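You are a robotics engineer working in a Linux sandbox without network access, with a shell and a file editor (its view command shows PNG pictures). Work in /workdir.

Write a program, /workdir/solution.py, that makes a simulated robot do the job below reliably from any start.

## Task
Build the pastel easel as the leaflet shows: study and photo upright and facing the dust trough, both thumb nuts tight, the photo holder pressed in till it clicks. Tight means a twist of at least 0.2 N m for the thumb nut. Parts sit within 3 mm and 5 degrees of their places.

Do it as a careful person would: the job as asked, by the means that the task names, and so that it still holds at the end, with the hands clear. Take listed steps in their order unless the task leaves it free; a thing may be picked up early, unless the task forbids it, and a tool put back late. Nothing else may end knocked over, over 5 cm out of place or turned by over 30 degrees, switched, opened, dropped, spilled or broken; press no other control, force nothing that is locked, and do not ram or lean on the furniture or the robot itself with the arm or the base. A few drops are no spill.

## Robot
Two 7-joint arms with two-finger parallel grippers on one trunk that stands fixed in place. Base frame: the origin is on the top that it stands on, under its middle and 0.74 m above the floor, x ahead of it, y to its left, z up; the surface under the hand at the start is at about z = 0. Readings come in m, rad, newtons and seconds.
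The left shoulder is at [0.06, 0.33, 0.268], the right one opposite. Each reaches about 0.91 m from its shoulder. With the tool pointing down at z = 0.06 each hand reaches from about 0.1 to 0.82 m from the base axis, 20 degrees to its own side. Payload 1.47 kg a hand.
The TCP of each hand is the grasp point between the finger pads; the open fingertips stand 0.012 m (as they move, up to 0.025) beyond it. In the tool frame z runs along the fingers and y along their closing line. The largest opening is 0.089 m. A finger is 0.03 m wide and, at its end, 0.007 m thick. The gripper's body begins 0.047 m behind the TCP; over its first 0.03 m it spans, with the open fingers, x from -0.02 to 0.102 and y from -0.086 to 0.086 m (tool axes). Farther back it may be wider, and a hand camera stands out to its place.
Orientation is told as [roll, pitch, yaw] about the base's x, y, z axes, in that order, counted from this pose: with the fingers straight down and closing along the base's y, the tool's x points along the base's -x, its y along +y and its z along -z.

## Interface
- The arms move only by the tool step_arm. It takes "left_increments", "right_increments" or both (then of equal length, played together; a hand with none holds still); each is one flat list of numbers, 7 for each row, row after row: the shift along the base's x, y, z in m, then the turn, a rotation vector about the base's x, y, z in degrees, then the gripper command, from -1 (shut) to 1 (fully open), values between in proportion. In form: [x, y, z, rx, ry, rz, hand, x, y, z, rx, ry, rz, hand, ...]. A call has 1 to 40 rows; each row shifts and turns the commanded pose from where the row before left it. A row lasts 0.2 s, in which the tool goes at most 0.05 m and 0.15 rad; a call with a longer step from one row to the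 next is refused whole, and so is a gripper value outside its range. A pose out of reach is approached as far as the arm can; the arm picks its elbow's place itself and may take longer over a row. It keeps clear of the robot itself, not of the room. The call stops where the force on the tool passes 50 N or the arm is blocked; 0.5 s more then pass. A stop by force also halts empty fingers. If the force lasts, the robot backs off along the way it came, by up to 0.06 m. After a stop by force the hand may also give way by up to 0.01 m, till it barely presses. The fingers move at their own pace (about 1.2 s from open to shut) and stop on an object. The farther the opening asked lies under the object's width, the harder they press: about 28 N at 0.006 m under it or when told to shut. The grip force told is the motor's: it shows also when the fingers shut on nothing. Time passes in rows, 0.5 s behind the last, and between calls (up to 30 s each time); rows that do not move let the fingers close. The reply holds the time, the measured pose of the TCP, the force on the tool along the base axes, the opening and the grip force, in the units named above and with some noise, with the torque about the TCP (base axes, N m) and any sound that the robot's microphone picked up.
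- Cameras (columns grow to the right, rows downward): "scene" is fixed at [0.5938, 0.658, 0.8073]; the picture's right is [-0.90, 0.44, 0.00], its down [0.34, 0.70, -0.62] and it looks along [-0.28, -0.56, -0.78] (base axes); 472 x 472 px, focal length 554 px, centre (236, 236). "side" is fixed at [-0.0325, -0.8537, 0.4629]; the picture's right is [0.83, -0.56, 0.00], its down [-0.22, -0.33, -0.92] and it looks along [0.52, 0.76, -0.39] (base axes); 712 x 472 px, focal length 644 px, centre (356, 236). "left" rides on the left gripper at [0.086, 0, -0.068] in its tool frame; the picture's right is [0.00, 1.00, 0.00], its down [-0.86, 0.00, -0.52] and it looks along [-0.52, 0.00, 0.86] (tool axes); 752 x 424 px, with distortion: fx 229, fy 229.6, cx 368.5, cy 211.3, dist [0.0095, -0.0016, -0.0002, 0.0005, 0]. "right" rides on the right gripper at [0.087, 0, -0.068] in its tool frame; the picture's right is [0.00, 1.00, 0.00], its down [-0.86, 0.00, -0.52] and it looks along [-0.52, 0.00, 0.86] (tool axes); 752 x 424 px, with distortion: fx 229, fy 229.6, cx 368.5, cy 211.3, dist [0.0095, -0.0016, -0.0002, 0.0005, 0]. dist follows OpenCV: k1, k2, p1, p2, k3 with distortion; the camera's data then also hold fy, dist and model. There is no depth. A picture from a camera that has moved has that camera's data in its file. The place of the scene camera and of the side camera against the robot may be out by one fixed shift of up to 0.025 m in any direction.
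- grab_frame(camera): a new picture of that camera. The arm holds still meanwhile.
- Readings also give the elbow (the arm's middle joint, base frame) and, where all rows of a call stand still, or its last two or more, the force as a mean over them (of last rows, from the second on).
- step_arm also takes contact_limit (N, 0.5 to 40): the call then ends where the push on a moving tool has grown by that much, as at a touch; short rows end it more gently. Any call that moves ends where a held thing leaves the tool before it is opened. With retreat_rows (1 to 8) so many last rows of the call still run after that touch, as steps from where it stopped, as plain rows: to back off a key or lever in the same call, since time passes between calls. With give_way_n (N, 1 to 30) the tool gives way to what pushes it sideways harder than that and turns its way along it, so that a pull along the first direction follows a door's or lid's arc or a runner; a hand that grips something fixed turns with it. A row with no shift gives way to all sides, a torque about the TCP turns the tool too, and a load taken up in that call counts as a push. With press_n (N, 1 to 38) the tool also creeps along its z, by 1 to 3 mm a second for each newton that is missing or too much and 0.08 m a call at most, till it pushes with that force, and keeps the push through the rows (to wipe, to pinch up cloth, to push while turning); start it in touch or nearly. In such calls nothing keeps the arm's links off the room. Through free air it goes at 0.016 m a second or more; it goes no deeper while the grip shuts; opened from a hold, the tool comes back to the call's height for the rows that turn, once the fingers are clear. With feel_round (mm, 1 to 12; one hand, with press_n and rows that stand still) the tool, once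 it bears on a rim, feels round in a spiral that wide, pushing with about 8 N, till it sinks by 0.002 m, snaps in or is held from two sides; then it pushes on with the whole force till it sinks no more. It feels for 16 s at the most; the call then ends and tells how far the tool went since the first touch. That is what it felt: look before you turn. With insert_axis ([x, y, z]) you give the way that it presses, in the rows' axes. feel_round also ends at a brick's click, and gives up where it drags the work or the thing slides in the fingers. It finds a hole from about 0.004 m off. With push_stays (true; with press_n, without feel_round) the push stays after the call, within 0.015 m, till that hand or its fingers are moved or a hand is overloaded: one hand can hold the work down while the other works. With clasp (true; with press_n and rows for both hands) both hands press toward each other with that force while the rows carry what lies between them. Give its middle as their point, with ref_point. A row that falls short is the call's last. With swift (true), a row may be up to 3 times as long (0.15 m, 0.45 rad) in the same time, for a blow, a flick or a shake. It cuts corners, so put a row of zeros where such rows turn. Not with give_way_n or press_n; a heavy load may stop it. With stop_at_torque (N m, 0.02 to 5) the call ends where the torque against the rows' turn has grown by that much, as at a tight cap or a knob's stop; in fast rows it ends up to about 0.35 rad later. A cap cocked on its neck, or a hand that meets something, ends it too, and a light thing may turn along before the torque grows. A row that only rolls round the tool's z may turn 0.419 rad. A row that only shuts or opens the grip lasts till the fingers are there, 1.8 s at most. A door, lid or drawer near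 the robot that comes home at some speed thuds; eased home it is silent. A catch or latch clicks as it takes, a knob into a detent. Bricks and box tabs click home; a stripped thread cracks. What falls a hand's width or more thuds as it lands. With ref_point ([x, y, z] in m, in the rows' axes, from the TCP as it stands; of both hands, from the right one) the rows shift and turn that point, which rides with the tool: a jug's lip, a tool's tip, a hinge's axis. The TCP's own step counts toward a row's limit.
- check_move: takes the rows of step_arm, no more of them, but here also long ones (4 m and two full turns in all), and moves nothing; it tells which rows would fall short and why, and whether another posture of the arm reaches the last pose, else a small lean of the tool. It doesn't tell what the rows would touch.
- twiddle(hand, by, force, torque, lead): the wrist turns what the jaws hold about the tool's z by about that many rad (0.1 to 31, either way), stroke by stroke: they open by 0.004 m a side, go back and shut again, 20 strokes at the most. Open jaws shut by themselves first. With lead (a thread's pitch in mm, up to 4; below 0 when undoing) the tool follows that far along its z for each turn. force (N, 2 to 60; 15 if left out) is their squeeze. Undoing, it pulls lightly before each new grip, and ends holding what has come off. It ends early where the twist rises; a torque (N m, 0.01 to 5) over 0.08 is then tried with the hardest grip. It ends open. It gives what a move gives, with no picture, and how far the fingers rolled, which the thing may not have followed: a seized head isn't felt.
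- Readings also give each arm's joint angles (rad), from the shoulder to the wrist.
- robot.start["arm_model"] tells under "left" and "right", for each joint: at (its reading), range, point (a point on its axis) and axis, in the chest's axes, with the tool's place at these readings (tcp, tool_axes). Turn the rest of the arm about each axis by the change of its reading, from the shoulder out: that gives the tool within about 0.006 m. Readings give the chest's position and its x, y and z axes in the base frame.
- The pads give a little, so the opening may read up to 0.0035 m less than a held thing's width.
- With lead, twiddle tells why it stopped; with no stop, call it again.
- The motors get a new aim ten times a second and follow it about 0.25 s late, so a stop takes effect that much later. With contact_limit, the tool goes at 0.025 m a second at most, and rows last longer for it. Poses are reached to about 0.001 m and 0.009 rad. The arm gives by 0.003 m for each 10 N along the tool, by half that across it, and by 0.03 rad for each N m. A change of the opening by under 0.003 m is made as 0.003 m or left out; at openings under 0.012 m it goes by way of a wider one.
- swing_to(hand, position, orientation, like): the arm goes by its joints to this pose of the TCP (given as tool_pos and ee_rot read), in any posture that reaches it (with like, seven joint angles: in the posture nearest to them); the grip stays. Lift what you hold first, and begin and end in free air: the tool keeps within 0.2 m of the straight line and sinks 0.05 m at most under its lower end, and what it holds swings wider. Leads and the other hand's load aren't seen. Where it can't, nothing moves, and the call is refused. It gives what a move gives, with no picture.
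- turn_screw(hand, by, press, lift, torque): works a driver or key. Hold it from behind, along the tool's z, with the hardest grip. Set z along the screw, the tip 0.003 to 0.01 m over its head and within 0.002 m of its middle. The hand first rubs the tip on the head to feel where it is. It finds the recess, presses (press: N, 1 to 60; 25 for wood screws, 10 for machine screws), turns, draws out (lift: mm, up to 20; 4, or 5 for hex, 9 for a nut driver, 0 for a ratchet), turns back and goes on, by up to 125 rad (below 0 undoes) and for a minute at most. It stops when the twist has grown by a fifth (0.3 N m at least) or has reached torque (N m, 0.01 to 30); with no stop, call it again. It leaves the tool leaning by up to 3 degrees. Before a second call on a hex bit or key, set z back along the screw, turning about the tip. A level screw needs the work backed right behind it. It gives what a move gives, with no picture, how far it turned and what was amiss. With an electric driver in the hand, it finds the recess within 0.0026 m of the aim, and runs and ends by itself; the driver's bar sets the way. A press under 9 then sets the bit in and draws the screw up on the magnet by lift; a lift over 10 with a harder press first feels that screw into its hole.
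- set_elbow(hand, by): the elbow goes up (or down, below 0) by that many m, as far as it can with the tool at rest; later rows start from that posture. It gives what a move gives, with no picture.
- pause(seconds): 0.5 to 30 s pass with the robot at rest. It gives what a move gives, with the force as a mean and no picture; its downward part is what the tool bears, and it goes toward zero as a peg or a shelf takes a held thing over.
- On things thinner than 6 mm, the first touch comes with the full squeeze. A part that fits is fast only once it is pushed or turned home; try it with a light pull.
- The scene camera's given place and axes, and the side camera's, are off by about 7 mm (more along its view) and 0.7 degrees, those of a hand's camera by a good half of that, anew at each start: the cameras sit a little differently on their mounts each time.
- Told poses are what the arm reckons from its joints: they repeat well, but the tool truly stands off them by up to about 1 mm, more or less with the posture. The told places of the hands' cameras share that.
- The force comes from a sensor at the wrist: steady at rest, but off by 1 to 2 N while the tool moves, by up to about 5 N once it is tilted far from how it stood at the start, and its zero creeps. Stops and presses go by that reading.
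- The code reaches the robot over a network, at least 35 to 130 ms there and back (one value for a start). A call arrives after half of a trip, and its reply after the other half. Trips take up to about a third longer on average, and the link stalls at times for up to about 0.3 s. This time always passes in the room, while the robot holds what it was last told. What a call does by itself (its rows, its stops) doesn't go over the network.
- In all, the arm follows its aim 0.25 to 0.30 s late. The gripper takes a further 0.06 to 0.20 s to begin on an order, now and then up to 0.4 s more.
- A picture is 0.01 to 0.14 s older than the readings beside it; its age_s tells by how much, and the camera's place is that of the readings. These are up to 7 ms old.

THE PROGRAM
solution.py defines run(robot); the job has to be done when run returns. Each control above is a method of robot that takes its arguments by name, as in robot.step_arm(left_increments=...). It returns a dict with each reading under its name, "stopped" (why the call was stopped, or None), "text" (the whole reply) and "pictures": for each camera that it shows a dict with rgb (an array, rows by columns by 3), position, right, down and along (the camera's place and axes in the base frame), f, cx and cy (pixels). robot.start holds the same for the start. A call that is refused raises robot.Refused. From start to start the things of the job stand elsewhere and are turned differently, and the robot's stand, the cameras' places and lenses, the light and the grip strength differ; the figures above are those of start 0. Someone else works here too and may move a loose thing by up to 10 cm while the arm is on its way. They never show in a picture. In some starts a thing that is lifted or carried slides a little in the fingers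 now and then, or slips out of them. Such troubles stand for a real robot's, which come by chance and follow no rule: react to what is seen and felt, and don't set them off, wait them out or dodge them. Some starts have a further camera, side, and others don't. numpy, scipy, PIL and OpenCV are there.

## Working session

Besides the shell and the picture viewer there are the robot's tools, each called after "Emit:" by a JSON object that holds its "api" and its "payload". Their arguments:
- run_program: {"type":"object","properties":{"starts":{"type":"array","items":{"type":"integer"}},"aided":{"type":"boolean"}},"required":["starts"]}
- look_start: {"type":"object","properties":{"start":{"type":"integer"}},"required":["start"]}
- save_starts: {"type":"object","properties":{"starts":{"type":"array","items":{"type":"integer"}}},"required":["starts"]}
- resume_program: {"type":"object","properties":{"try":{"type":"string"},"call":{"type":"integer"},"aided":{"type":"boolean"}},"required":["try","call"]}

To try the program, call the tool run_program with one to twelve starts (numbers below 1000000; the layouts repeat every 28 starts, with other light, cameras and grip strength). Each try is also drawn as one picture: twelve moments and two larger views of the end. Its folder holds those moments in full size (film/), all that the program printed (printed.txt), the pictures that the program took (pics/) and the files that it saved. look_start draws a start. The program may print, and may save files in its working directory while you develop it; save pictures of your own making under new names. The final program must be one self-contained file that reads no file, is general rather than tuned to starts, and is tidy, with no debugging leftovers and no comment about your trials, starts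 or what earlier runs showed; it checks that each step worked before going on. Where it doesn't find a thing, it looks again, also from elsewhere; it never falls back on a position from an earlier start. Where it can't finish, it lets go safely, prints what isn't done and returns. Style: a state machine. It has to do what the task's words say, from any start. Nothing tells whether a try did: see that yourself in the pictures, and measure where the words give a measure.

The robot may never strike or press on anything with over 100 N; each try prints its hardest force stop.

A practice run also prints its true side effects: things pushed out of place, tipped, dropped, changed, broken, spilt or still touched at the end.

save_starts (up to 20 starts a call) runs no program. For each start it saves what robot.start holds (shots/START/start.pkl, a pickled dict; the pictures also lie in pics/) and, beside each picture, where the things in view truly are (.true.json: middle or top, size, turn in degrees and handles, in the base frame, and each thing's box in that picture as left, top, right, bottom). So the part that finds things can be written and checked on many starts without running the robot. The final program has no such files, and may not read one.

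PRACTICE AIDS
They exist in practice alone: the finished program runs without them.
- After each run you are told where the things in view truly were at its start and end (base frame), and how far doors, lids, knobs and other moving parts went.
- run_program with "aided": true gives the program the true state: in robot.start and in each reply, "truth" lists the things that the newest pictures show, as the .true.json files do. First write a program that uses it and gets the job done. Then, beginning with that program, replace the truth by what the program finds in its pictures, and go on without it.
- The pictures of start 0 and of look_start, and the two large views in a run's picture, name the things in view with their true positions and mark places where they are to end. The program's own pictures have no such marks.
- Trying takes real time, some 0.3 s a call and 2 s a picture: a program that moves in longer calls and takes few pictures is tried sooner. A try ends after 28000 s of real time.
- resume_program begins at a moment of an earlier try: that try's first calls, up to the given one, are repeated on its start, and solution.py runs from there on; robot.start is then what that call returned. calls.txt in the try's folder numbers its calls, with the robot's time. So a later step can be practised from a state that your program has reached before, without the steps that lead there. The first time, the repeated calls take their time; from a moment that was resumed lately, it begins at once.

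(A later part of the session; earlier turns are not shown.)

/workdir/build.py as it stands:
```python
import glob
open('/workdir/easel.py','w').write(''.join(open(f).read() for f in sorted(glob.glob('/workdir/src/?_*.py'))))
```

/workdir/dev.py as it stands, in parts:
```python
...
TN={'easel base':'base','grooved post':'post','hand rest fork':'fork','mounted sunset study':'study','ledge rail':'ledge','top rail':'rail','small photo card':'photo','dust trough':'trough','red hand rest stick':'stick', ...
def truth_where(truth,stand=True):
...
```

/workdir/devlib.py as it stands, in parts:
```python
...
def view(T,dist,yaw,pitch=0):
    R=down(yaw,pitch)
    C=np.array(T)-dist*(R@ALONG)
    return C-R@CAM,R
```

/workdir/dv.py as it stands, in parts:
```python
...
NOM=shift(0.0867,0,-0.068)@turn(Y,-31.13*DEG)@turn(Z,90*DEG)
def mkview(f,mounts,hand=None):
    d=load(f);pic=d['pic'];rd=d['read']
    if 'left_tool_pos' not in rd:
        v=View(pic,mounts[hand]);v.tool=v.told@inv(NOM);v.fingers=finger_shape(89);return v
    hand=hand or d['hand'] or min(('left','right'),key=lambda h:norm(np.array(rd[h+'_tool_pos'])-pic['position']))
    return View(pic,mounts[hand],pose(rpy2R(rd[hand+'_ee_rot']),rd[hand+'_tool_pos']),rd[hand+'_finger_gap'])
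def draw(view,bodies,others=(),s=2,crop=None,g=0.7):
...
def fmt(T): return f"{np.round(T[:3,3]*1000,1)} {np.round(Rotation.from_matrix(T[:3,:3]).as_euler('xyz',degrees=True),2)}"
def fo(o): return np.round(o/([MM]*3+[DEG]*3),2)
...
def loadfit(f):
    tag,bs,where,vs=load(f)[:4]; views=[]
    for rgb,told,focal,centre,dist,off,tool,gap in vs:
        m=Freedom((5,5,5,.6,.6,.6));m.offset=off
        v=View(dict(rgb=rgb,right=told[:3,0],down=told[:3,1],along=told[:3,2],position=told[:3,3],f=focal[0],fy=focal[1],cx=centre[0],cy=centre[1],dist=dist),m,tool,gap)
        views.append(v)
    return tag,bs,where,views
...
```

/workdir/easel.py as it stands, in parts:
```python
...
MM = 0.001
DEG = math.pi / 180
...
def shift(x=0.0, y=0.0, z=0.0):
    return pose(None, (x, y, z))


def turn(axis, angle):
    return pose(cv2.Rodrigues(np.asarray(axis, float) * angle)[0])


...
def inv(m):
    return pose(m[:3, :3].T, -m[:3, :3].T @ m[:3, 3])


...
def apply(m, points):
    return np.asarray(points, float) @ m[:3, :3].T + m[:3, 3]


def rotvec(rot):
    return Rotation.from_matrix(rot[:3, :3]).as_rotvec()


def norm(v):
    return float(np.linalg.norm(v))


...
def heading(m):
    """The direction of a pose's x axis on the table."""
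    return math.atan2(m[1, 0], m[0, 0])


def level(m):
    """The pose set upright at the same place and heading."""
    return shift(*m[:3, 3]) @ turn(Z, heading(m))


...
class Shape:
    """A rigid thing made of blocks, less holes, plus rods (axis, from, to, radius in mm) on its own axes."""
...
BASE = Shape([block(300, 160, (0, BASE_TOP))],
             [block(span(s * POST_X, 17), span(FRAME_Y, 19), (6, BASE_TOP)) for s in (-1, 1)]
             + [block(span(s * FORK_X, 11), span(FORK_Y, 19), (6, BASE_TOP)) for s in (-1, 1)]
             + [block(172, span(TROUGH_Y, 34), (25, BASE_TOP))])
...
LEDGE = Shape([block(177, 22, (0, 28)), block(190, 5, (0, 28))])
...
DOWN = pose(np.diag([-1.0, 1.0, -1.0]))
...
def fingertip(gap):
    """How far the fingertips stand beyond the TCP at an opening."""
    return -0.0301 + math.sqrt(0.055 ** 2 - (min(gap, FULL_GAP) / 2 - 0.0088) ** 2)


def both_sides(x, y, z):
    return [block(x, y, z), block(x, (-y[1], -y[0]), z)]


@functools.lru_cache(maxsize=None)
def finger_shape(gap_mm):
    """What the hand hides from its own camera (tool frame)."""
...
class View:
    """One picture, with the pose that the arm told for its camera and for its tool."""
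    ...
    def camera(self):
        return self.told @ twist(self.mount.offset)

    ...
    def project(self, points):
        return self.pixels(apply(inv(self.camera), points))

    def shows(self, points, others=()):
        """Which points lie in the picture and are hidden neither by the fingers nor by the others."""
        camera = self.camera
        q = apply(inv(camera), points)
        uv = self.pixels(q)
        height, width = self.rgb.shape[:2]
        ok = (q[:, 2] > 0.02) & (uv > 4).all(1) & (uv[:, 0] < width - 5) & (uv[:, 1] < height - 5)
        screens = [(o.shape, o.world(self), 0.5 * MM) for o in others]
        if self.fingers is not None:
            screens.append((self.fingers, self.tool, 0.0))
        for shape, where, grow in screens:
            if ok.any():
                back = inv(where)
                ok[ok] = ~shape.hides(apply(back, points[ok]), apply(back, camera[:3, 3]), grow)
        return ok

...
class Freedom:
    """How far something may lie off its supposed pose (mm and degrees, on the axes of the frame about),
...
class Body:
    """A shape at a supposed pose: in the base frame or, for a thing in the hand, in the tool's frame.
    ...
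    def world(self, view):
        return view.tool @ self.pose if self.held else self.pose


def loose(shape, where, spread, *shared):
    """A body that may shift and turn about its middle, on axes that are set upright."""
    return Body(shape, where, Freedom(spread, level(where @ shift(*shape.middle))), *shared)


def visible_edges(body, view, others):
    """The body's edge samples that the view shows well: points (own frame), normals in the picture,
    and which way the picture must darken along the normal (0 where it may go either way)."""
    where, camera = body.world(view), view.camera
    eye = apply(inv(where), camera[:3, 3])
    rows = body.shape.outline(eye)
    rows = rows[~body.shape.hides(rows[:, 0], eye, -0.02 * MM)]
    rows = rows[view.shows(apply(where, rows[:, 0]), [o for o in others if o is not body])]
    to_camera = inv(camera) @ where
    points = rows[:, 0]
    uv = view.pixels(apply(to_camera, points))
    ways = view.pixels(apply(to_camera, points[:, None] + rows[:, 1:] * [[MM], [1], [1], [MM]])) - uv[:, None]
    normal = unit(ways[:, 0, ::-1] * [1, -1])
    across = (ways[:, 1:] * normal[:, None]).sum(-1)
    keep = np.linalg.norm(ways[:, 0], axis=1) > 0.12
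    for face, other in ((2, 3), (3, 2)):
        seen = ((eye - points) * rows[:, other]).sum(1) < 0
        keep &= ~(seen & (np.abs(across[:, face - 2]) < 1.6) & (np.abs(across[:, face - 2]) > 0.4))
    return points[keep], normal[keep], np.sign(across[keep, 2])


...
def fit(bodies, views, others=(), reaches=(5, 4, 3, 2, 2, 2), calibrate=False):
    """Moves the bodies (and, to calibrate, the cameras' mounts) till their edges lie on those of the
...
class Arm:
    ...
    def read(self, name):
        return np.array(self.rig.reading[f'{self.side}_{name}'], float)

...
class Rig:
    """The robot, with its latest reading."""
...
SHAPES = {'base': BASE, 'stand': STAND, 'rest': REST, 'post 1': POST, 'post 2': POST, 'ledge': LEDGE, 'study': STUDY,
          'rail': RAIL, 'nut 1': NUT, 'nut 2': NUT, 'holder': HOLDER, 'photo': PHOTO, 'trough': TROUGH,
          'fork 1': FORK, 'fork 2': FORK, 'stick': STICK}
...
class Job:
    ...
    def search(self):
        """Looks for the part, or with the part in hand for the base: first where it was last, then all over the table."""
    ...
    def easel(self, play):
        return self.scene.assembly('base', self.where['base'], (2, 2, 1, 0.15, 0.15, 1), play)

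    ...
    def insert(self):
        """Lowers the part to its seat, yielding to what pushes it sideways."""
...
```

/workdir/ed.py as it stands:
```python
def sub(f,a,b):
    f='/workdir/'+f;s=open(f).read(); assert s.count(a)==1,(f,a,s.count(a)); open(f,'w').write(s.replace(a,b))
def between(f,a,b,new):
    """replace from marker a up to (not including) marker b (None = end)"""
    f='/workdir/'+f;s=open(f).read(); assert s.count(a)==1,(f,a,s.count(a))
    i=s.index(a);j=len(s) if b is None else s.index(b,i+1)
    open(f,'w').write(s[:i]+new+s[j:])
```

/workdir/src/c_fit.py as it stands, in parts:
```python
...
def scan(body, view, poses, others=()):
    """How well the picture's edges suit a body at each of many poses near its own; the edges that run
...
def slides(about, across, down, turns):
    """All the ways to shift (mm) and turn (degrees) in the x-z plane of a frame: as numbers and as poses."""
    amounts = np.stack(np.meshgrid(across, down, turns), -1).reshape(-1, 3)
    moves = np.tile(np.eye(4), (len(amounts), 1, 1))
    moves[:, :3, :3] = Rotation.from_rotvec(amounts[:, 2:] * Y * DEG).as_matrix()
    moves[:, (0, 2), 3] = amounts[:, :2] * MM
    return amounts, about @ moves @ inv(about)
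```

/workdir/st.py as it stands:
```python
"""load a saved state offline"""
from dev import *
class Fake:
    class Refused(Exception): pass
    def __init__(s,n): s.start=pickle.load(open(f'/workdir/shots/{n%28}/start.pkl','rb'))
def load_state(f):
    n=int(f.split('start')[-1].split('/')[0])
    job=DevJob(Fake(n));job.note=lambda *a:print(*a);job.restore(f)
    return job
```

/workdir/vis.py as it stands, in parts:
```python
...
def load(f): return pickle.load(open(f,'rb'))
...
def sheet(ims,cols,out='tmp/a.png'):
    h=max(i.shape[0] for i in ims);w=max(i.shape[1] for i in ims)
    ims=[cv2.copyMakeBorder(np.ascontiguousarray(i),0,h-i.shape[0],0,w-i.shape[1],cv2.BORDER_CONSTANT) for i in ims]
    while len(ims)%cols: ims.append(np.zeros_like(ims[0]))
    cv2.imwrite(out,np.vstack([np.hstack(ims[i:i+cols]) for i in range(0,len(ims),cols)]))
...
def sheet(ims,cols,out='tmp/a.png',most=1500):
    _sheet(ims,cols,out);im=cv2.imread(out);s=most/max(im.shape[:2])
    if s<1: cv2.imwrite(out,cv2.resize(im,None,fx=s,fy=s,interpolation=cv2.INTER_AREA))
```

View /workdir/tmp/a.png

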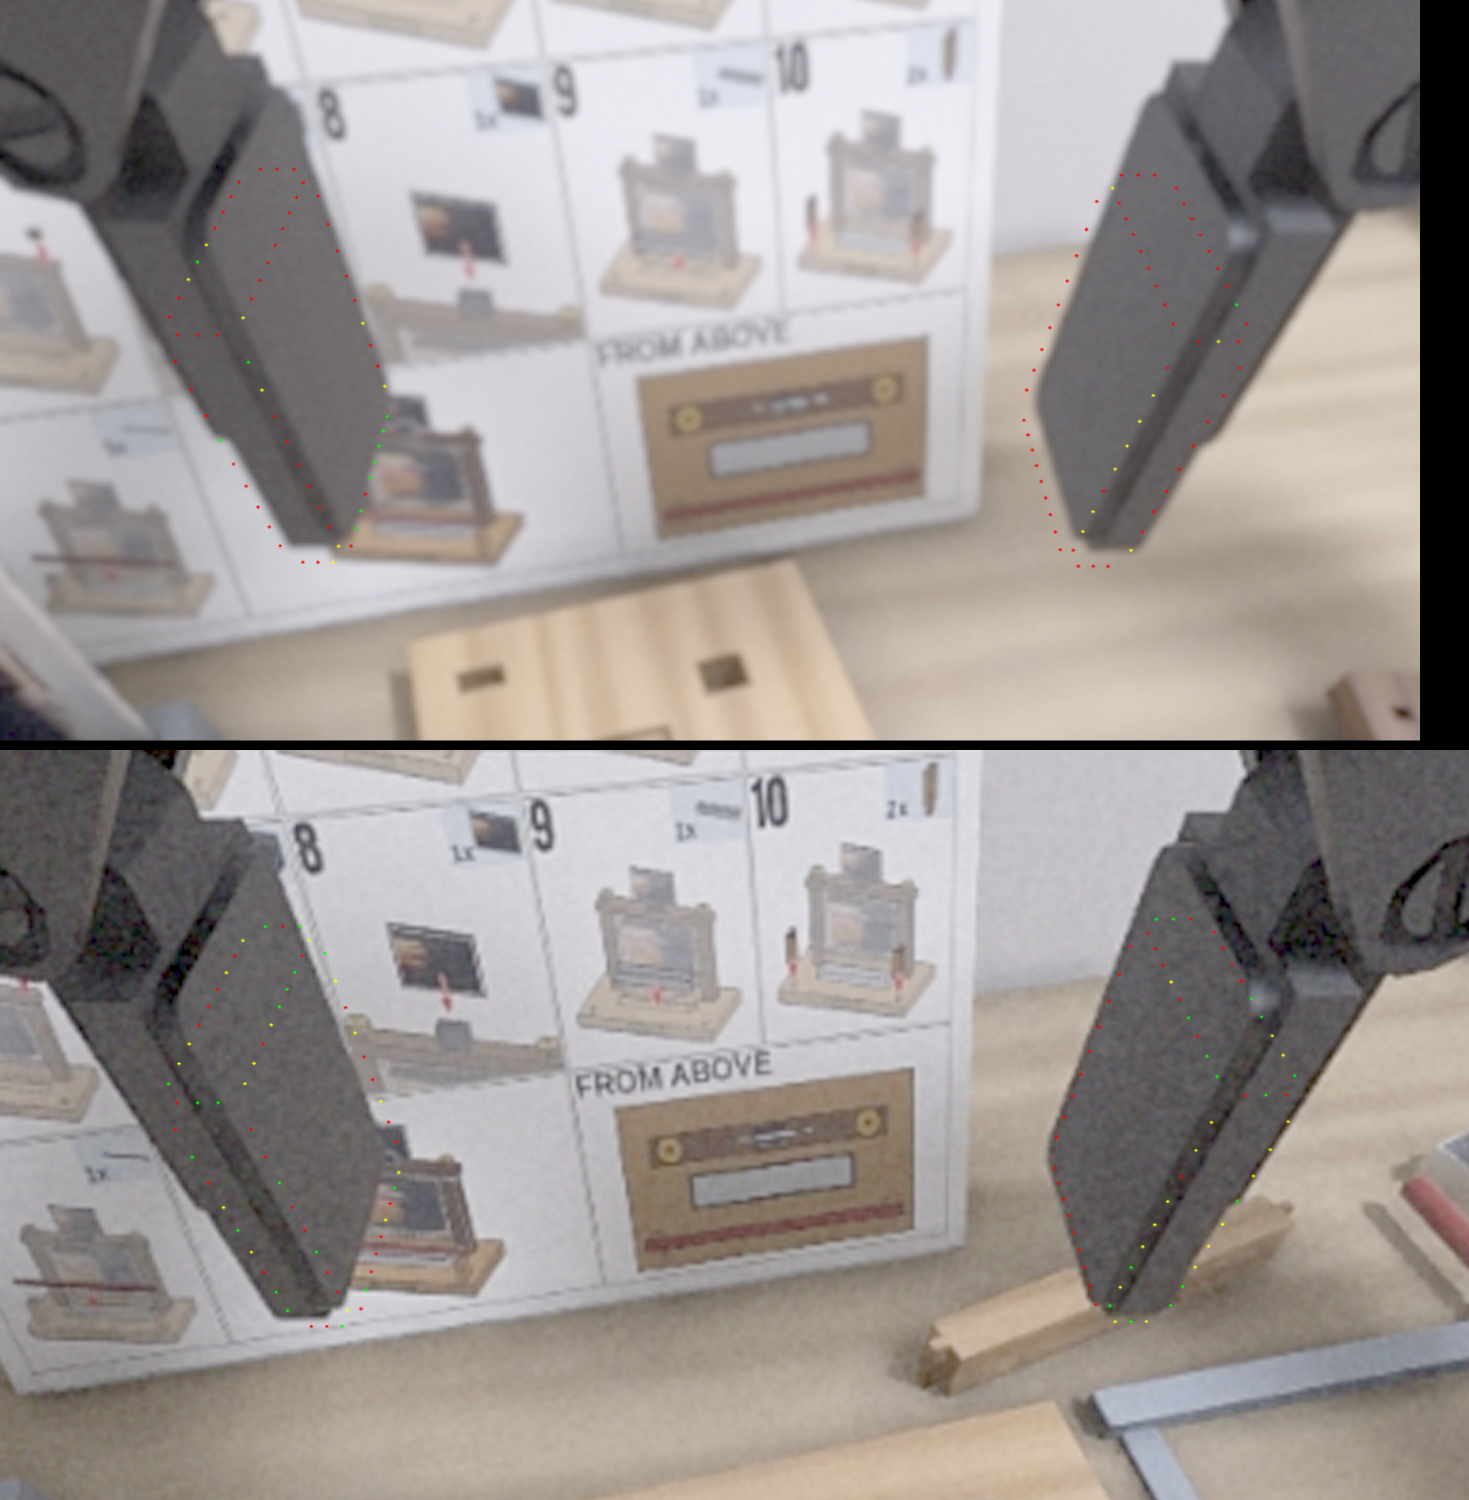

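```bash
cd /workdir && cat > /tmp/p3.py <<'E'
import sys; sys.path.insert(0,'/workdir')
from ed import *
sub('src/c_fit.py','''    def shows(self, points, others=()):
        """Which points lie in the picture and are hidden neither by the fingers nor by the others."""''','''    def shows(self, points, others=(), fingers=True):
        """Which points lie in the picture and are hidden neither by the fingers nor by the others."""''')
sub('src/c_fit.py',"        if self.fingers is not None:\n","        if fingers:\n")
sub('src/c_fit.py',"[o for o in others if o is not body])]","[o for o in others if o is not body], body.shape is not FINGERTIPS)]")
sub('src/b_parts.py','''@functools.lru_cache(maxsize=None)
def finger_shape''','''def open_fingertips(half_width=15.0, inner=44.4, tip=11.8):
    """The open fingers' ends, with just those edges that stand out against the table for the hand's camera."""
    shape = Shape(both_sides(2 * half_width, (inner, inner + 6), (tip - 40, tip)))
    x, y, z = shape.edges[:, 0].T / MM
    on_pad, at_end = np.abs(y) < inner + 0.1, z > tip - 0.1
    shape.edges = shape.edges[on_pad & (x < 0.1 - half_width) | at_end & (on_pad | (x > half_width - 0.1))]
    return shape


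FINGERTIPS = open_fingertips()


@functools.lru_cache(maxsize=None)
def finger_shape''')
E
python /tmp/p3.py; python build.py; cat > t_cal.py <<'E'
from dv import *
import easel,glob,re,pickle
def calviews(d):
    """the last two 3-view base fits before the first PLAN"""
    ns=[int(m[1]) for m in re.finditer(r'fit (\d+) \n       base    sup [\d.]+ n +\d+ \[',open(d+'/log.txt').read().split('== PLAN')[0])][-2:]
    for n in ns:
        tag,bs,where,views=loadfit(f'{d}/fits/{n:03d}.pkl');m=Freedom((5,5,5,.6,.6,.6))
        for v in views: v.mount=m
        b=level(bs[0][0]);b[2,3]=0
        yield views,b,[Body(SHAPES[k],w) for k,w in where.items() if k!='base']
def cal(views,b,others,tips=None,reps=1):
    views[0].mount.offset=np.zeros(6)
    body=loose(BASE,b,(8,8,0.3,0.05,0.05,2))
    fit([body],views,others,(14,14,12,10,8,6,5,4,3,2,2,2),calibrate=True)
    if tips:
        easel.FINGERTIPS=tips;t=[Body(tips,np.eye(4),held=True) for _ in range(reps)]
        return body,t
    return body
if __name__=='__main__':
    R=[]
    for d in sorted(glob.glob('runs/020_start*')):
        for views,b,others in calviews(d):
            body=cal(views,b,others)
            sh=easel.FINGERTIPS
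            # each finger on its own: shift in x,y,z
            o=[]
            t=Body(sh,np.eye(4),Freedom((3,3,3,.01,.01,.01)),held=True)
            fit([t],views,(),(8,8,6,4,3,2,2,2,2))
            R.append(fo(t.freedoms[0].offset)[:3])
            print(d[-7:],f'{body.support:.2f} {t.support:.2f}',R[-1],fo(views[0].mount.offset))
    print(np.mean(R,0),np.std(R,0))
E
python t_cal.py
```

```text
start12 0.84 0.46 [ 0.95  0.29 -2.  ] [ 1.79 -3.86 -2.52  0.3  -0.19 -0.15]
start12 0.89 0.61 [ 0.6   0.01 -2.35] [ 1.96  0.88 -8.57  0.08  0.09 -0.  ]
start13 0.92 0.68 [-0.25 -0.18 -1.56] [ 3.71 -2.21 -6.96 -0.1   0.05 -0.09]
start13 0.85 0.73 [ 0.26  0.4  -2.04] [1.58 0.66 2.93 0.14 0.2  0.08]
start14 0.92 0.63 [ 0.86 -0.07 -1.76] [ 0.4  -0.24 -2.32 -0.21 -0.3  -0.21]
start14 0.91 0.74 [ 0.11  0.13 -1.73] [ 2.35 -0.57  3.58 -0.13  0.04  0.01]
start15 0.92 0.53 [-0.13  0.07 -1.56] [ 0.15  2.02  1.25 -0.32  0.33  0.18]
start15 0.90 0.67 [-0.09 -0.24 -1.87] [ 2.16  0.37  0.3   0.05 -0.2  -0.19]
start16 0.91 0.53 [-0.14  0.54 -1.99] [-4.27  0.08 -0.34  0.26 -0.5  -0.17]
start16 0.86 0.62 [ 0.5  -0.42 -2.06] [-1.89  1.5   0.09 -0.38  0.16  0.11]
start17 0.91 0.62 [ 0.07 -0.22 -1.6 ] [ 3.62 -0.29  3.23 -0.37  0.2   0.05]
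start17 0.91 0.77 [ 0.46  0.1  -1.85] [ 1.7   2.94  3.48 -0.12 -0.12 -0.15]
start18 0.91 0.55 [-0.44 -0.11 -1.92] [-1.29 -1.93 -2.87  0.06 -0.04  0.  ]
start18 0.85 0.63 [ 0.75 -0.05 -2.24] [-0.97  4.2  -3.59  0.15 -0.03  0.01]
start19 0.89 0.58 [ 0.66  0.61 -1.94] [ 1.62 -0.09 -1.08  0.1   0.19  0.08]
start19 0.88 0.79 [ 0.31  0.06 -1.85] [ 3.17  0.72  0.17 -0.11  0.16  0.03]
start20 0.84 0.78 [ 0.52  0.6  -2.4 ] [-1.24 -2.28  2.19 -0.27 -0.17 -0.06]
start20 0.92 0.74 [-0.05  0.03 -2.04] [-0.59  0.07 -2.64 -0.17  0.23  0.07]
start21 0.94 0.55 [ 0.19 -0.12 -1.66] [-1.97  2.87 -4.43 -0.08 -0.06 -0.  ]
start21 0.88 0.71 [ 0.28  0.18 -1.77] [ 1.36  7.26  6.53 -0.09  0.06  0.07]
start22 0.93 0.54 [-0.87  0.26 -1.04] [ 0.06  1.28 -4.88 -0.04  0.43  0.27]
start22 0.86 0.71 [ 0.94 -0.09 -1.8 ] [ 1.9  -0.55 -8.84  0.06 -0.11 -0.13]
start24 0.89 0.50 [-0.78  0.17 -1.71] [-2.03 -2.06 -2.6   0.13  0.17  0.12]
start24 0.88 0.66 [ 0.54  0.25 -2.25] [-2.02  1.97 -4.74 -0.43  0.21  0.21]
[ 0.21875     0.09166667 -1.87458333] [0.48830756 0.26226047 0.28837157]
```

```bash
cd /workdir && cat > t_cal2.py <<'E'
from t_cal import *
D=[]
for d in sorted(glob.glob('runs/020_start*')):
    for views,b,others in calviews(d):
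        cal(views,b,others);D.append((d[-2:],views))
def ev(hw,inn,tip,show=False):
    sh=easel.FINGERTIPS=open_fingertips(hw,inn,tip);S=[];R=[];ims=[]
    for s,views in D:
        t=Body(sh,np.eye(4),Freedom((3,3,3,.01,.01,.01)),held=True)
        fit([t],views,(),(6,4,3,2,2,2))
        S.append(t.support);R.append(fo(t.freedoms[0].offset)[:3])
        if show and len(ims)<2: ims.append(draw(views[1],[t],s=4,crop=25,g=0.45))
    print(hw,inn,tip,round(np.mean(S),3),np.mean(R,0).round(2),np.std(R,0).round(2),flush=True)
    if show: sheet(ims,1);print(np.array(R).T.round(1))
    return np.mean(S)
best=max((ev(hw,inn,10),hw,inn) for hw in (13.5,14.2,15) for inn in (44.4,44.9,45.4))
ev(*best[1:],10,True)
E
python t_cal2.py
```

```text
13.5 44.4 10 0.612 [-0.49  0.08  0.12] [0.31 0.26 0.3 ]
13.5 44.9 10 0.61 [-1.27  0.07  0.94] [0.53 0.25 0.24]
13.5 45.4 10 0.596 [-2.2   0.09  1.83] [0.61 0.22 0.29]
14.2 44.4 10 0.648 [-0.08  0.09  0.09] [0.49 0.25 0.32]
14.2 44.9 10 0.637 [-0.94  0.09  0.98] [0.35 0.27 0.28]
14.2 45.4 10 0.611 [-1.65  0.04  1.77] [0.5  0.23 0.4 ]
15 44.4 10 0.642 [ 0.21  0.08 -0.09] [0.45 0.26 0.28]
15 44.9 10 0.655 [-0.69  0.06  0.78] [0.43 0.27 0.23]
15 45.4 10 0.652 [-1.47  0.01  1.59] [0.42 0.26 0.35]
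15 44.9 10 0.655 [-0.69  0.06  0.78] [0.43 0.27 0.23]
[[-0.2 -0.3 -1.3 -0.7 -0.3 -0.8 -0.4 -1.  -0.9 -0.3 -0.9 -0.4 -1.4 -0.4
  -0.3 -0.5 -0.6 -1.  -0.5 -0.7 -1.2 -0.1 -1.8 -0.4]
 [ 0.2  0.  -0.2  0.4 -0.1  0.1 -0.2 -0.2  0.5 -0.4 -0.2  0.1 -0.1 -0.
   0.6  0.1  0.6  0.  -0.2  0.2 -0.1 -0.   0.2  0.3]
 [ 0.6  0.4  1.2  0.7  1.   1.   0.9  0.8  0.6  0.6  1.1  0.8  0.8  0.4
   0.8  0.8  0.2  0.7  0.9  1.   1.1  0.8  1.   0.5]]
```

View /workdir/tmp/a.png

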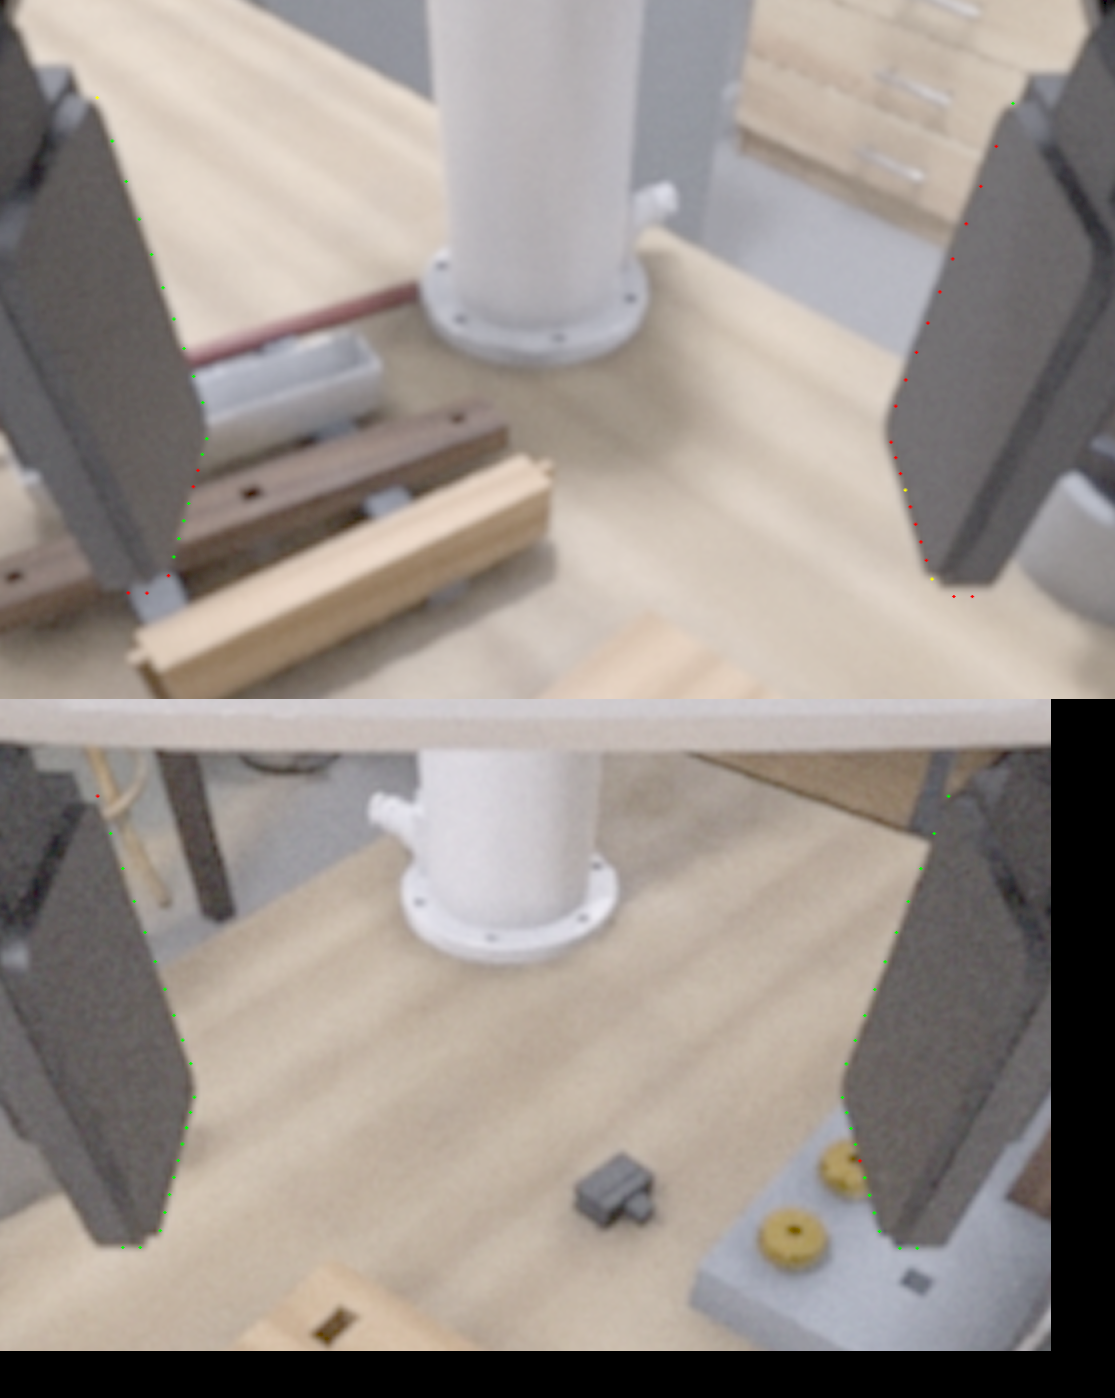

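```bash
cd /workdir && cat > t_rel.py <<'E'
from dv import *
import glob,pickle
from st import Fake
for s in (12,15,17):
    r=Rig(Fake(s));ref={}
    for a in r.arms:
        v=View(r.robot.start['pictures'][a.side],None,a.pose);ref[a.side]=inv(a.pose)@v.told
        print(s,a.side,fmt(ref[a.side]))
    O=[]
    for f in sorted(glob.glob(f'runs/020_start{s}/fits/*.pkl')):
        d=pickle.load(open(f,'rb'))
        for v in d[3]:
            rel=inv(v[6])@v[1]
            e=min((rel@inv(x) for x in ref.values()),key=lambda e:norm(e[:3,3]))
            O.append(np.r_[e[:3,3]/MM,rotvec(e)/DEG])
    O=np.array(O);print(len(O),'std',O.std(0).round(2),'max',np.abs(O).max(0).round(2),'mean',O.mean(0).round(2))
print([k for k in r.robot.start['pictures']['left']])
E
python t_rel.py
```

```text
12 left [ 86.2  -0.3 -68. ] [-31.14  -0.04  89.89]
12 right [ 86.6  -0.6 -68.1] [-31.15   0.01  89.96]
138 std [0.37 0.42 0.2  0.04 0.04 0.05] max [1.13 1.31 0.62 0.14 0.09 0.11] mean [ 0.19  0.6  -0.04 -0.03 -0.01  0.01]
15 left [ 86.8   0.3 -68.2] [-31.18   0.09  90.11]
15 right [ 86.7   0.9 -68.4] [-31.2    0.04  90.02]
115 std [0.57 0.42 0.18 0.08 0.07 0.06] max [1.37 1.51 0.53 0.26 0.2  0.53] mean [-0.24 -0.38  0.15  0.1   0.04 -0.07]
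17 left [ 87.   -0.1 -67.9] [-31.16  -0.05  90.02]
17 right [ 86.7   0.6 -68.3] [-31.18  -0.1   90.06]
131 std [0.41 0.32 0.32 0.07 0.07 0.04] max [1.17 0.82 0.94 0.25 0.2  0.1 ] mean [-0.37 -0.16  0.12 -0.09  0.06  0.02]
['position', 'right', 'down', 'along', 'f', 'cx', 'cy', 'fy', 'dist', 'model', 'age_s', 'rgb']
```

```bash
cd /workdir && cat > t_rel.py <<'E'
from dv import *
import glob,pickle
last=None
for f in sorted(glob.glob(f'runs/020_start12/fits/*.pkl'))[:42]:
    d=pickle.load(open(f,'rb'))
    if len(d[3])>6: continue
    for v in d[3]:
        rel=inv(v[6])@v[1]
        if last is None or not np.allclose(rel,last): print(f[-7:-4],d[0][:1],'tool',(v[6][:3,3]*1000).round(0),round(heading(v[6])/DEG),'rel',fmt(rel))
        last=rel
E
python t_rel.py
```

```text
004 ['base'] tool [350. -18. 233.] 167 rel [ 86.2  -0.9 -68.4] [-3.108e+01 -5.000e-02  8.992e+01]
004 ['base'] tool [351. -18. 233.] 47 rel [ 85.9   0.6 -68.2] [-3.110e+01  1.000e-02  8.993e+01]
004 ['base'] tool [351. -19. 233.] -73 rel [ 87.3   0.2 -68.4] [-3.110e+01  1.000e-02  8.996e+01]
005 ['base'] tool [352. -21. 235.] -170 rel [ 86.   -0.5 -68.1] [-3.105e+01  2.000e-02  8.992e+01]
005 ['base'] tool [352. -20. 235.] -50 rel [ 86.9   0.  -68.1] [-31.11  -0.    89.93]
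005 ['base'] tool [352. -20. 235.] 69 rel [ 86.1   0.7 -67.8] [-3.116e+01 -1.000e-02  8.993e+01]
013 ['post 1'] tool [402. 329. 252.] 2 rel [ 87.1   0.1 -68. ] [-3.115e+01  3.000e-02  8.985e+01]
013 ['post 1'] tool [403. 329. 212.] 91 rel [ 86.2   0.2 -68.1] [-3.111e+01  4.000e-02  8.987e+01]
014 ['post 1'] tool [252. -61. 231.] -177 rel [ 86.2   0.  -68.1] [-3.111e+01  1.000e-02  8.992e+01]
016 ['post 1'] tool [251. -61. 194.] -177 rel [ 86.4  -0.3 -67.9] [-31.13  -0.    89.91]
018 ['base'] tool [353. -56. 320.] -87 rel [ 87.   -0.5 -67.9] [-3.112e+01 -3.000e-02  8.997e+01]
019 ['post 2'] tool [404. 268. 253.] 1 rel [ 87.    0.3 -67.9] [-3.111e+01 -1.000e-02  8.996e+01]
019 ['post 2'] tool [404. 269. 213.] 91 rel [ 86.2   0.1 -67.9] [-3.117e+01  1.000e-02  8.989e+01]
020 ['post 2'] tool [456. -51. 231.] -177 rel [ 86.1  -0.2 -68.1] [-3.109e+01  1.000e-02  8.987e+01]
022 ['post 2'] tool [456. -50. 195.] -177 rel [ 86.1  -0.3 -68.1] [-3.107e+01  1.000e-02  8.986e+01]
024 ['base'] tool [353. -56. 320.] -87 rel [ 86.8  -0.5 -67.8] [-3.113e+01  7.000e-02  8.999e+01]
025 ['ledge'] tool [ 278. -201.  140.] 82 rel [ 85.5   0.1 -68.3] [-3.116e+01 -5.000e-02  8.996e+01]
025 ['ledge'] tool [ 302. -204.   93.] 172 rel [ 86.4  -1.  -68.2] [-3.115e+01  6.000e-02  8.989e+01]
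026 ['ledge'] tool [325.  33.  61.] 3 rel [ 86.9   0.7 -68.3] [-3.117e+01 -1.000e-02  8.986e+01]
027 ['ledge'] tool [322.  33.  61.] 3 rel [ 86.3   1.1 -68.1] [-3.117e+01 -1.000e-02  8.996e+01]
028 ['ledge'] tool [330. -56. 255.] 3 rel [ 86.6   1.  -68.1] [-3.118e+01  2.000e-02  8.998e+01]
030 ['ledge'] tool [330. -56. 219.] 3 rel [ 86.6   1.1 -68.3] [-3.119e+01  1.000e-02  8.998e+01]
032 ['ledge'] tool [325.  33.  62.] 3 rel [ 86.3   0.8 -68.3] [-3.120e+01 -4.000e-02  8.992e+01]
033 ['ledge'] tool [330. -56. 256.] 3 rel [ 86.3   0.8 -68.1] [-3.12e+01  3.00e-02  8.99e+01]
035 ['ledge'] tool [329. -55. 219.] 3 rel [ 86.4   0.9 -68.3] [-3.120e+01  5.000e-02  8.994e+01]
037 ['ledge'] tool [324.  33.  62.] 3 rel [ 86.9   1.1 -67.9] [-3.120e+01 -2.000e-02  8.996e+01]
038 ['ledge'] tool [328. -57. 256.] 3 rel [ 86.5   0.7 -68.4] [-31.1   -0.    89.87]
040 ['ledge'] tool [328. -56. 219.] 3 rel [ 86.6   0.7 -68. ] [-3.111e+01 -1.000e-02  8.988e+01]
042 ['base'] tool [353. -56. 320.] 93 rel [ 85.7   0.3 -68.1] [-3.116e+01 -5.000e-02  8.998e+01]
043 ['study'] tool [473. 256. 253.] 2 rel [ 86.8  -0.1 -67.7] [-3.116e+01  8.000e-02  8.986e+01]
043 ['study'] tool [473. 228. 255.] -88 rel [ 86.8  -0.7 -67.9] [-31.14  -0.    89.92]
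044 ['study'] tool [326. -58. 325.] -177 rel [ 86.1  -0.2 -67.9] [-3.117e+01 -2.000e-02  8.989e+01]
046 ['study'] tool [326. -57. 288.] -177 rel [ 86.   -0.3 -68.2] [-3.108e+01  2.000e-02  8.991e+01]
048 ['base'] tool [354. -55. 320.] -87 rel [ 86.9  -0.5 -68.2] [-31.12  -0.    89.9 ]
049 ['rail'] tool [ 282. -274.  129.] 77 rel [ 85.6   0.3 -68. ] [-3.118e+01  2.000e-02  8.997e+01]
049 ['rail'] tool [ 261. -269.   89.] 167 rel [ 86.3  -0.6 -68.3] [-3.107e+01 -2.000e-02  9.000e+01]
050 ['rail'] tool [376. -54. 279.] 3 rel [ 86.7   0.8 -68.1] [-3.114e+01  5.000e-02  8.993e+01]
```

```bash
cd /workdir && python - <<'E'
import sys; sys.path.insert(0,'/workdir')
from ed import *
sub('dv.py',"        m=Freedom((5,5,5,.6,.6,.6));m.offset=off\n","        m=Freedom((5,5,5,.6,.6,.6));m.offset=off\n        if H3: told=tool@NOM\n")
sub('dv.py',"def mkview","H3=True\ndef mkview")
E
sed -i 's/for hw in (13.5,14.2,15) for inn in (44.4,44.9,45.4)/for hw in (14.2,15) for inn in (44.4,44.9)/' t_cal2.py; python t_cal2.py
```

```text
14.2 44.4 10 0.858 [-0.09  0.13  0.09] [0.21 0.19 0.23]
14.2 44.9 10 0.857 [-1.23  0.12  0.96] [0.24 0.2  0.24]
15 44.4 10 0.87 [ 0.43  0.13 -0.08] [0.22 0.19 0.23]
15 44.9 10 0.896 [-0.63  0.12  0.84] [0.24 0.19 0.24]
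15 44.9 10 0.896 [-0.63  0.12  0.84] [0.24 0.19 0.24]
[[-0.9 -0.9 -0.8 -0.6 -0.6 -0.8 -0.9 -0.9 -0.7 -0.2 -0.2 -0.5 -0.9 -0.5
  -0.2 -0.5 -0.6 -1.  -0.6 -0.4 -0.7 -0.6 -1.  -0.6]
 [-0.1  0.1 -0.1  0.3  0.1  0.3  0.4 -0.   0.  -0.2 -0.1 -0.   0.3  0.2
   0.1  0.   0.6  0.1 -0.   0.1  0.4  0.   0.   0.4]
 [ 0.9  0.8  1.1  0.7  1.1  0.9  0.9  0.8  0.7  0.7  0.7  0.8  0.7  0.4
   0.8  0.9  0.3  0.7  1.   1.   1.3  1.   1.3  0.8]]
```

```bash
cd /workdir && cat > t_cal3.py <<'E'
from t_cal import *
import dv,collections,sys
from dev import TN
def terr(name,b,view,truth):
    c=[t for t in truth if TN.get(t['name'])==name.split()[0]]
    if not c: return None
    m=apply(b.world(view),b.shape.middle);t=min(c,key=lambda t:norm(m-t['centre']))
    return (m-t['centre'])@level(view.tool@DOWN@turn(Z,math.pi))[:3,:3]/MM
mode=sys.argv[1];dv.H3=mode!='old'
E=collections.defaultdict(list)
for d in sorted(glob.glob('runs/020_start*')):
    M=[]
    for views,b,others in calviews(d):
        body=cal(views,b,others)
        if mode=='fing':
            t=easel.FINGERTIPS=open_fingertips(15,44.7,10.5)
            fit([body]+[Body(t,np.eye(4),held=True)],views,others,(3,2,2,2),calibrate=True)
        M.append(views[0].mount.offset)
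    fs=sorted(glob.glob(d+'/fits/*.pkl'))
    old=[loadfit(f)[3][0].mount.offset for f in fs if len(pickle.load(open(f,'rb'))[3])==3][:9]
    stm=pickle.load(open(sorted(glob.glob(d+'/states/*PLAN*'))[0],'rb'))['arms']
    for f,g in zip(fs,fs[1:]):
        raw=pickle.load(open(f,'rb'))
        if len(raw[1])!=1 or not raw[1][0][2]: continue
        tag,bs,where,views=loadfit(f);tag2,bs2,_,_=loadfit(g)
        if tag2[:1]!=['base'] or bs2[0][2]: continue
        v=views[0];side=min(stm,key=lambda a:norm(stm[a][1].offset-v.mount.offset));v.mount.offset=M[side=='left']
        n=tag[0];sh=SHAPES[n]
        p=Body(sh,bs[0][1],Freedom((3,1,1,.3,.3,.3),shift(z=fingertip(v.gap)/2)),held=True);fit([p],[v],reaches=(4,4,3,3,2,2))
        whole=Freedom((2,2,1,.15,.15,1),bs2[0][1]);B=[Body(SHAPES[k],w[1],whole) for k,w in zip(tag2,bs2)]
        fit(B,[v],[p])
        a,b=terr(n,p,v,raw[4]),terr('base',B[0],v,raw[4])
        if a is not None and b is not None: E[n.split()[0]].append(np.r_[a-b,p.support])
for k,e in E.items():
    e=np.array(e);m=np.median(e,0);print(mode,f'{k:7s}',len(e),'median',m.round(2),'mad',(1.5*np.median(np.abs(e-m),0)).round(2)[:3],'p90',np.percentile(np.abs(e[:,:3]),90,0).round(1))
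E
(python t_cal3.py old > tmp/o1 & python t_cal3.py h3 > tmp/o2; wait; python t_cal3.py fing > tmp/o3); sort -k2,2 -s tmp/o1 tmp/o2 tmp/o3
```

```text
old fork    16 median [-1.17 -0.04 -0.51  0.78] mad [0.52 0.48 0.61] p90 [1.6 0.8 1.5]
h3 fork    16 median [-1.09 -0.05 -0.46  0.77] mad [0.56 0.43 0.58] p90 [1.8 0.8 1.2]
fing fork    16 median [-1.06  0.12 -0.6   0.76] mad [0.28 0.47 0.73] p90 [1.7 0.8 1.4]
old holder  10 median [-2.   -0.35  0.33  0.86] mad [1.45 0.4  0.54] p90 [2.7 1.1 1.1]
h3 holder  10 median [-2.25 -0.31  0.36  0.88] mad [1.32 0.43 0.69] p90 [2.9 1.3 1.1]
fing holder  10 median [-2.2  -0.03  0.36  0.87] mad [1.45 0.56 0.69] p90 [2.9 1.2 1.2]
old ledge   28 median [-1.32 -0.07 -0.4   0.77] mad [1.35 0.76 1.02] p90 [4.9 1.7 2.1]
h3 ledge   28 median [-0.97 -0.25 -0.37  0.78] mad [1.44 0.76 0.96] p90 [4.1 1.7 2.1]
fing ledge   28 median [-1.28 -0.13 -0.51  0.77] mad [1.78 0.79 0.79] p90 [4.9 1.7 2.1]
old nut     46 median [-1.23  0.21 -0.84  0.83] mad [0.66 0.55 0.79] p90 [2.1 1.  1.7]
h3 nut     46 median [-1.33  0.2  -0.93  0.82] mad [0.66 0.53 0.87] p90 [2.1 1.  1.7]
fing nut     46 median [-1.24  0.29 -0.93  0.82] mad [0.84 0.43 0.85] p90 [2.  0.7 1.7]
old photo   10 median [-0.59  0.07  0.37  0.85] mad [0.46 0.48 0.56] p90 [1.1 0.8 1.1]
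h3 photo   10 median [-0.7  -0.3   0.14  0.84] mad [0.32 0.62 0.75] p90 [1.  0.8 1.3]
fing photo   10 median [-0.46 -0.21  0.19  0.85] mad [0.42 0.63 0.56] p90 [1.  0.8 1.4]
old post    48 median [-0.85 -0.09  0.4   0.77] mad [0.56 0.55 0.88] p90 [1.5 0.8 3.2]
h3 post    48 median [-0.9  -0.08  0.32  0.76] mad [0.47 0.49 0.97] p90 [1.5 0.9 2.9]
fing post    48 median [-0.88 -0.11  0.32  0.77] mad [0.51 0.59 0.8 ] p90 [1.4 0.8 2.9]
old rail    22 median [-0.57 -0.02  0.74  0.85] mad [0.31 0.42 0.56] p90 [1.  0.8 1.2]
h3 rail    22 median [-0.59 -0.16  0.74  0.85] mad [0.54 0.58 0.42] p90 [1.1 0.8 1.2]
fing rail    22 median [-0.41 -0.04  0.44  0.84] mad [0.53 0.63 0.66] p90 [1.2 0.9 1.1]
old stick   8 median [ 0.17  0.17 -0.99  0.83] mad [0.67 0.86 1.02] p90 [0.8 0.9 1.7]
h3 stick   8 median [ 0.35 -0.15 -0.64  0.83] mad [0.32 0.85 1.49] p90 [0.7 0.8 1.8]
fing stick   8 median [ 0.07 -0.11 -0.77  0.84] mad [0.46 0.84 1.32] p90 [0.9 0.8 1.7]
old study   26 median [ 0.15 -0.15  0.64  0.81] mad [0.66 0.59 1.16] p90 [1.8 1.  1.9]
h3 study   26 median [-0.06 -0.07  0.78  0.8 ] mad [0.53 0.45 0.97] p90 [1.7 0.8 2. ]
fing study   26 median [-0.04 -0.03  0.78  0.81] mad [0.87 0.51 0.91] p90 [1.6 0.6 2. ]
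old trough  10 median [-0.39 -0.45 -1.16  0.76] mad [0.4  0.24 0.93] p90 [0.7 0.6 3.2]
h3 trough  10 median [-0.27 -0.23 -0.7   0.8 ] mad [0.58 0.22 0.41] p90 [0.8 0.6 1.4]
fing trough  10 median [-0.27 -0.23 -0.67  0.72] mad [0.52 0.2  0.81] p90 [0.8 0.7 1.6]
```

```bash
cd /workdir && cp src_bak1/b_parts.py /tmp/b.py && python - <<'E'
import sys; sys.path.insert(0,'/workdir')
from ed import *
sub('src/c_fit.py','''    def shows(self, points, others=(), fingers=True):''','''    def shows(self, points, others=()):''')
sub('src/c_fit.py',"        if fingers:\n","        if self.fingers is not None:\n")
sub('src/c_fit.py',"[o for o in others if o is not body], body.shape is not FINGERTIPS)]","[o for o in others if o is not body])]")
between('src/b_parts.py','def open_fingertips','@functools.lru_cache(maxsize=None)\ndef finger_shape','')
E
python build.py; cat > t_sq.py <<'E'
from t_cal import *
import dv
from dev import TN
def terr(name,b,view,truth):
    c=[t for t in truth if TN.get(t['name'])==name.split()[0]]
    m=apply(b.world(view),b.shape.middle);t=min(c,key=lambda t:norm(m-t['centre']))
    return ((m-t['centre'])@level(view.tool@DOWN@turn(Z,math.pi))[:3,:3]/MM).round(1)
for d in sorted(glob.glob('runs/020_start*')+glob.glob('runs/018_start*')):
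    ns=[int(m[1]) for m in re.finditer(r'squared.*\n.*fit (\d+)',open(d+'/log.txt').read())]
    if not ns: continue
    stm=pickle.load(open(sorted(glob.glob(d+'/states/*PLAN*'))[0],'rb'))['arms']
    dv.H3=True;M=[]
    for views,b,others in calviews(d): cal(views,b,others);M.append(views[0].mount.offset)
    if len(M)<2: continue
    for n in ns:
        f=f'{d}/fits/{n:03d}.pkl';truth=pickle.load(open(f,'rb'))[4];o=[]
        for h in (0,1):
            dv.H3=h;tag,bs,where,(v,)=loadfit(f)
            if h: v.mount.offset=M[min(stm,key=lambda a:norm(stm[a][1].offset-v.mount.offset))=='left']
            sh=SHAPES[tag[0]];taken=bs[0][1]
            amounts,moves=slides(np.eye(4),np.arange(-25,25,.3),0,0)
            sc=scan(Body(sh,taken,held=True),v,moves@taken);k=(sc-0.003*np.abs(amounts[:,0])).argmax()
            o.append(f'{terr(tag[0],Body(sh,moves[k]@taken,held=True),v,truth)} {sc[k]:.2f}')
        print(d[5:],tag[0],o)
E
python t_sq.py
```

```text
020_start12 ledge ['[-4.7  0.2 -0.7] 0.64', '[-4.4  0.2 -0.7] 0.74']
020_start12 ledge ['[-5.4  0.7 -0.7] 0.50', '[-5.1  0.7 -0.7] 0.73']
020_start12 ledge ['[-4.6  0.3  0.1] 0.58', '[-3.7  0.3  0.1] 0.72']
020_start12 ledge ['[-4.1  0.8  0.2] 0.54', '[-4.4  0.8  0.2] 0.70']
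020_start13 study ['[-0.7 -0.6  1. ] 0.74', '[ 0.2 -0.6  1. ] 0.76']
020_start17 study ['[-0.2  0.5 -0.8] 0.57', '[ 0.1  0.5 -0.8] 0.68']
020_start21 ledge ['[-2.8 -0.2 -4.4] 0.51', '[-10.9  -0.2  -4.3] 0.52']
020_start21 ledge ['[-3.6  0.8 -4.3] 0.50', '[-11.7   0.8  -4.3] 0.53']
020_start21 rail ['[-0.8 -0.5 -4.5] 0.62', '[ 0.4 -0.5 -4.5] 0.42']
020_start24 study ['[-0.1 -0.2 -4.3] 0.78', '[-1.6 -0.2 -4.3] 0.75']
```

```bash
cd /workdir && cat > t_sq2.py <<'E'
from t_cal import *
import dv
from dev import TN,truth_where
ims=[]
for s,n in ((12,26),(12,28),(15,None),(14,None)):
    d=f'runs/020_start{s}'
    stm=pickle.load(open(sorted(glob.glob(d+'/states/*PLAN*'))[0],'rb'))['arms']
    M=[]
    for views,b,others in calviews(d): cal(views,b,others);M.append(views[0].mount.offset)
    n=n or int(re.search(r'fit (\d+) \n +\*ledge',open(d+'/log.txt').read())[1])
    f=f'{d}/fits/{n:03d}.pkl';truth=pickle.load(open(f,'rb'))[4]
    tag,bs,where,(v,)=loadfit(f);v.mount.offset=M[min(stm,key=lambda a:norm(stm[a][1].offset-v.mount.offset))=='left']
    W=truth_where(truth,False)['ledge'];print(s,fmt(inv(v.tool)@W),fmt(bs[0][1]))
    b=Body(LEDGE,W);uv=v.project(apply(v.tool@bs[0][1],[[-.09,0,.028],[.09,0,.028]]));c=uv[uv[:,1].argmax()].astype(int)
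    im=draw(v,[b],s=8,g=.7)[::-1,::-1];ims.append(im[(c[1]-30)*8:(c[1]+25)*8,(c[0]-35)*8:(c[0]+35)*8][::-1,::-1])
sheet(ims,2)
E
python t_sq2.py
```

```text
12 [26.3  0.2 31.2] [-179.89    0.     -0.1 ] [21.7 -0.  31.9] [180.   0.  -0.]
12 [28.8  0.4 31. ] [-179.89   -0.      0.01] [23.8  0.6 32.1] [-179.97    0.09    0.04]
15 [24.3 -0.5 30.8] [179.89  -0.   179.82] [24.5  0.3 31.4] [-179.99   -0.      0.12]
14 [24.3 -0.1 30.5] [-179.89    0.11  180.  ] [24.5 -0.3 32.4] [179.98  -0.     0.21]
```

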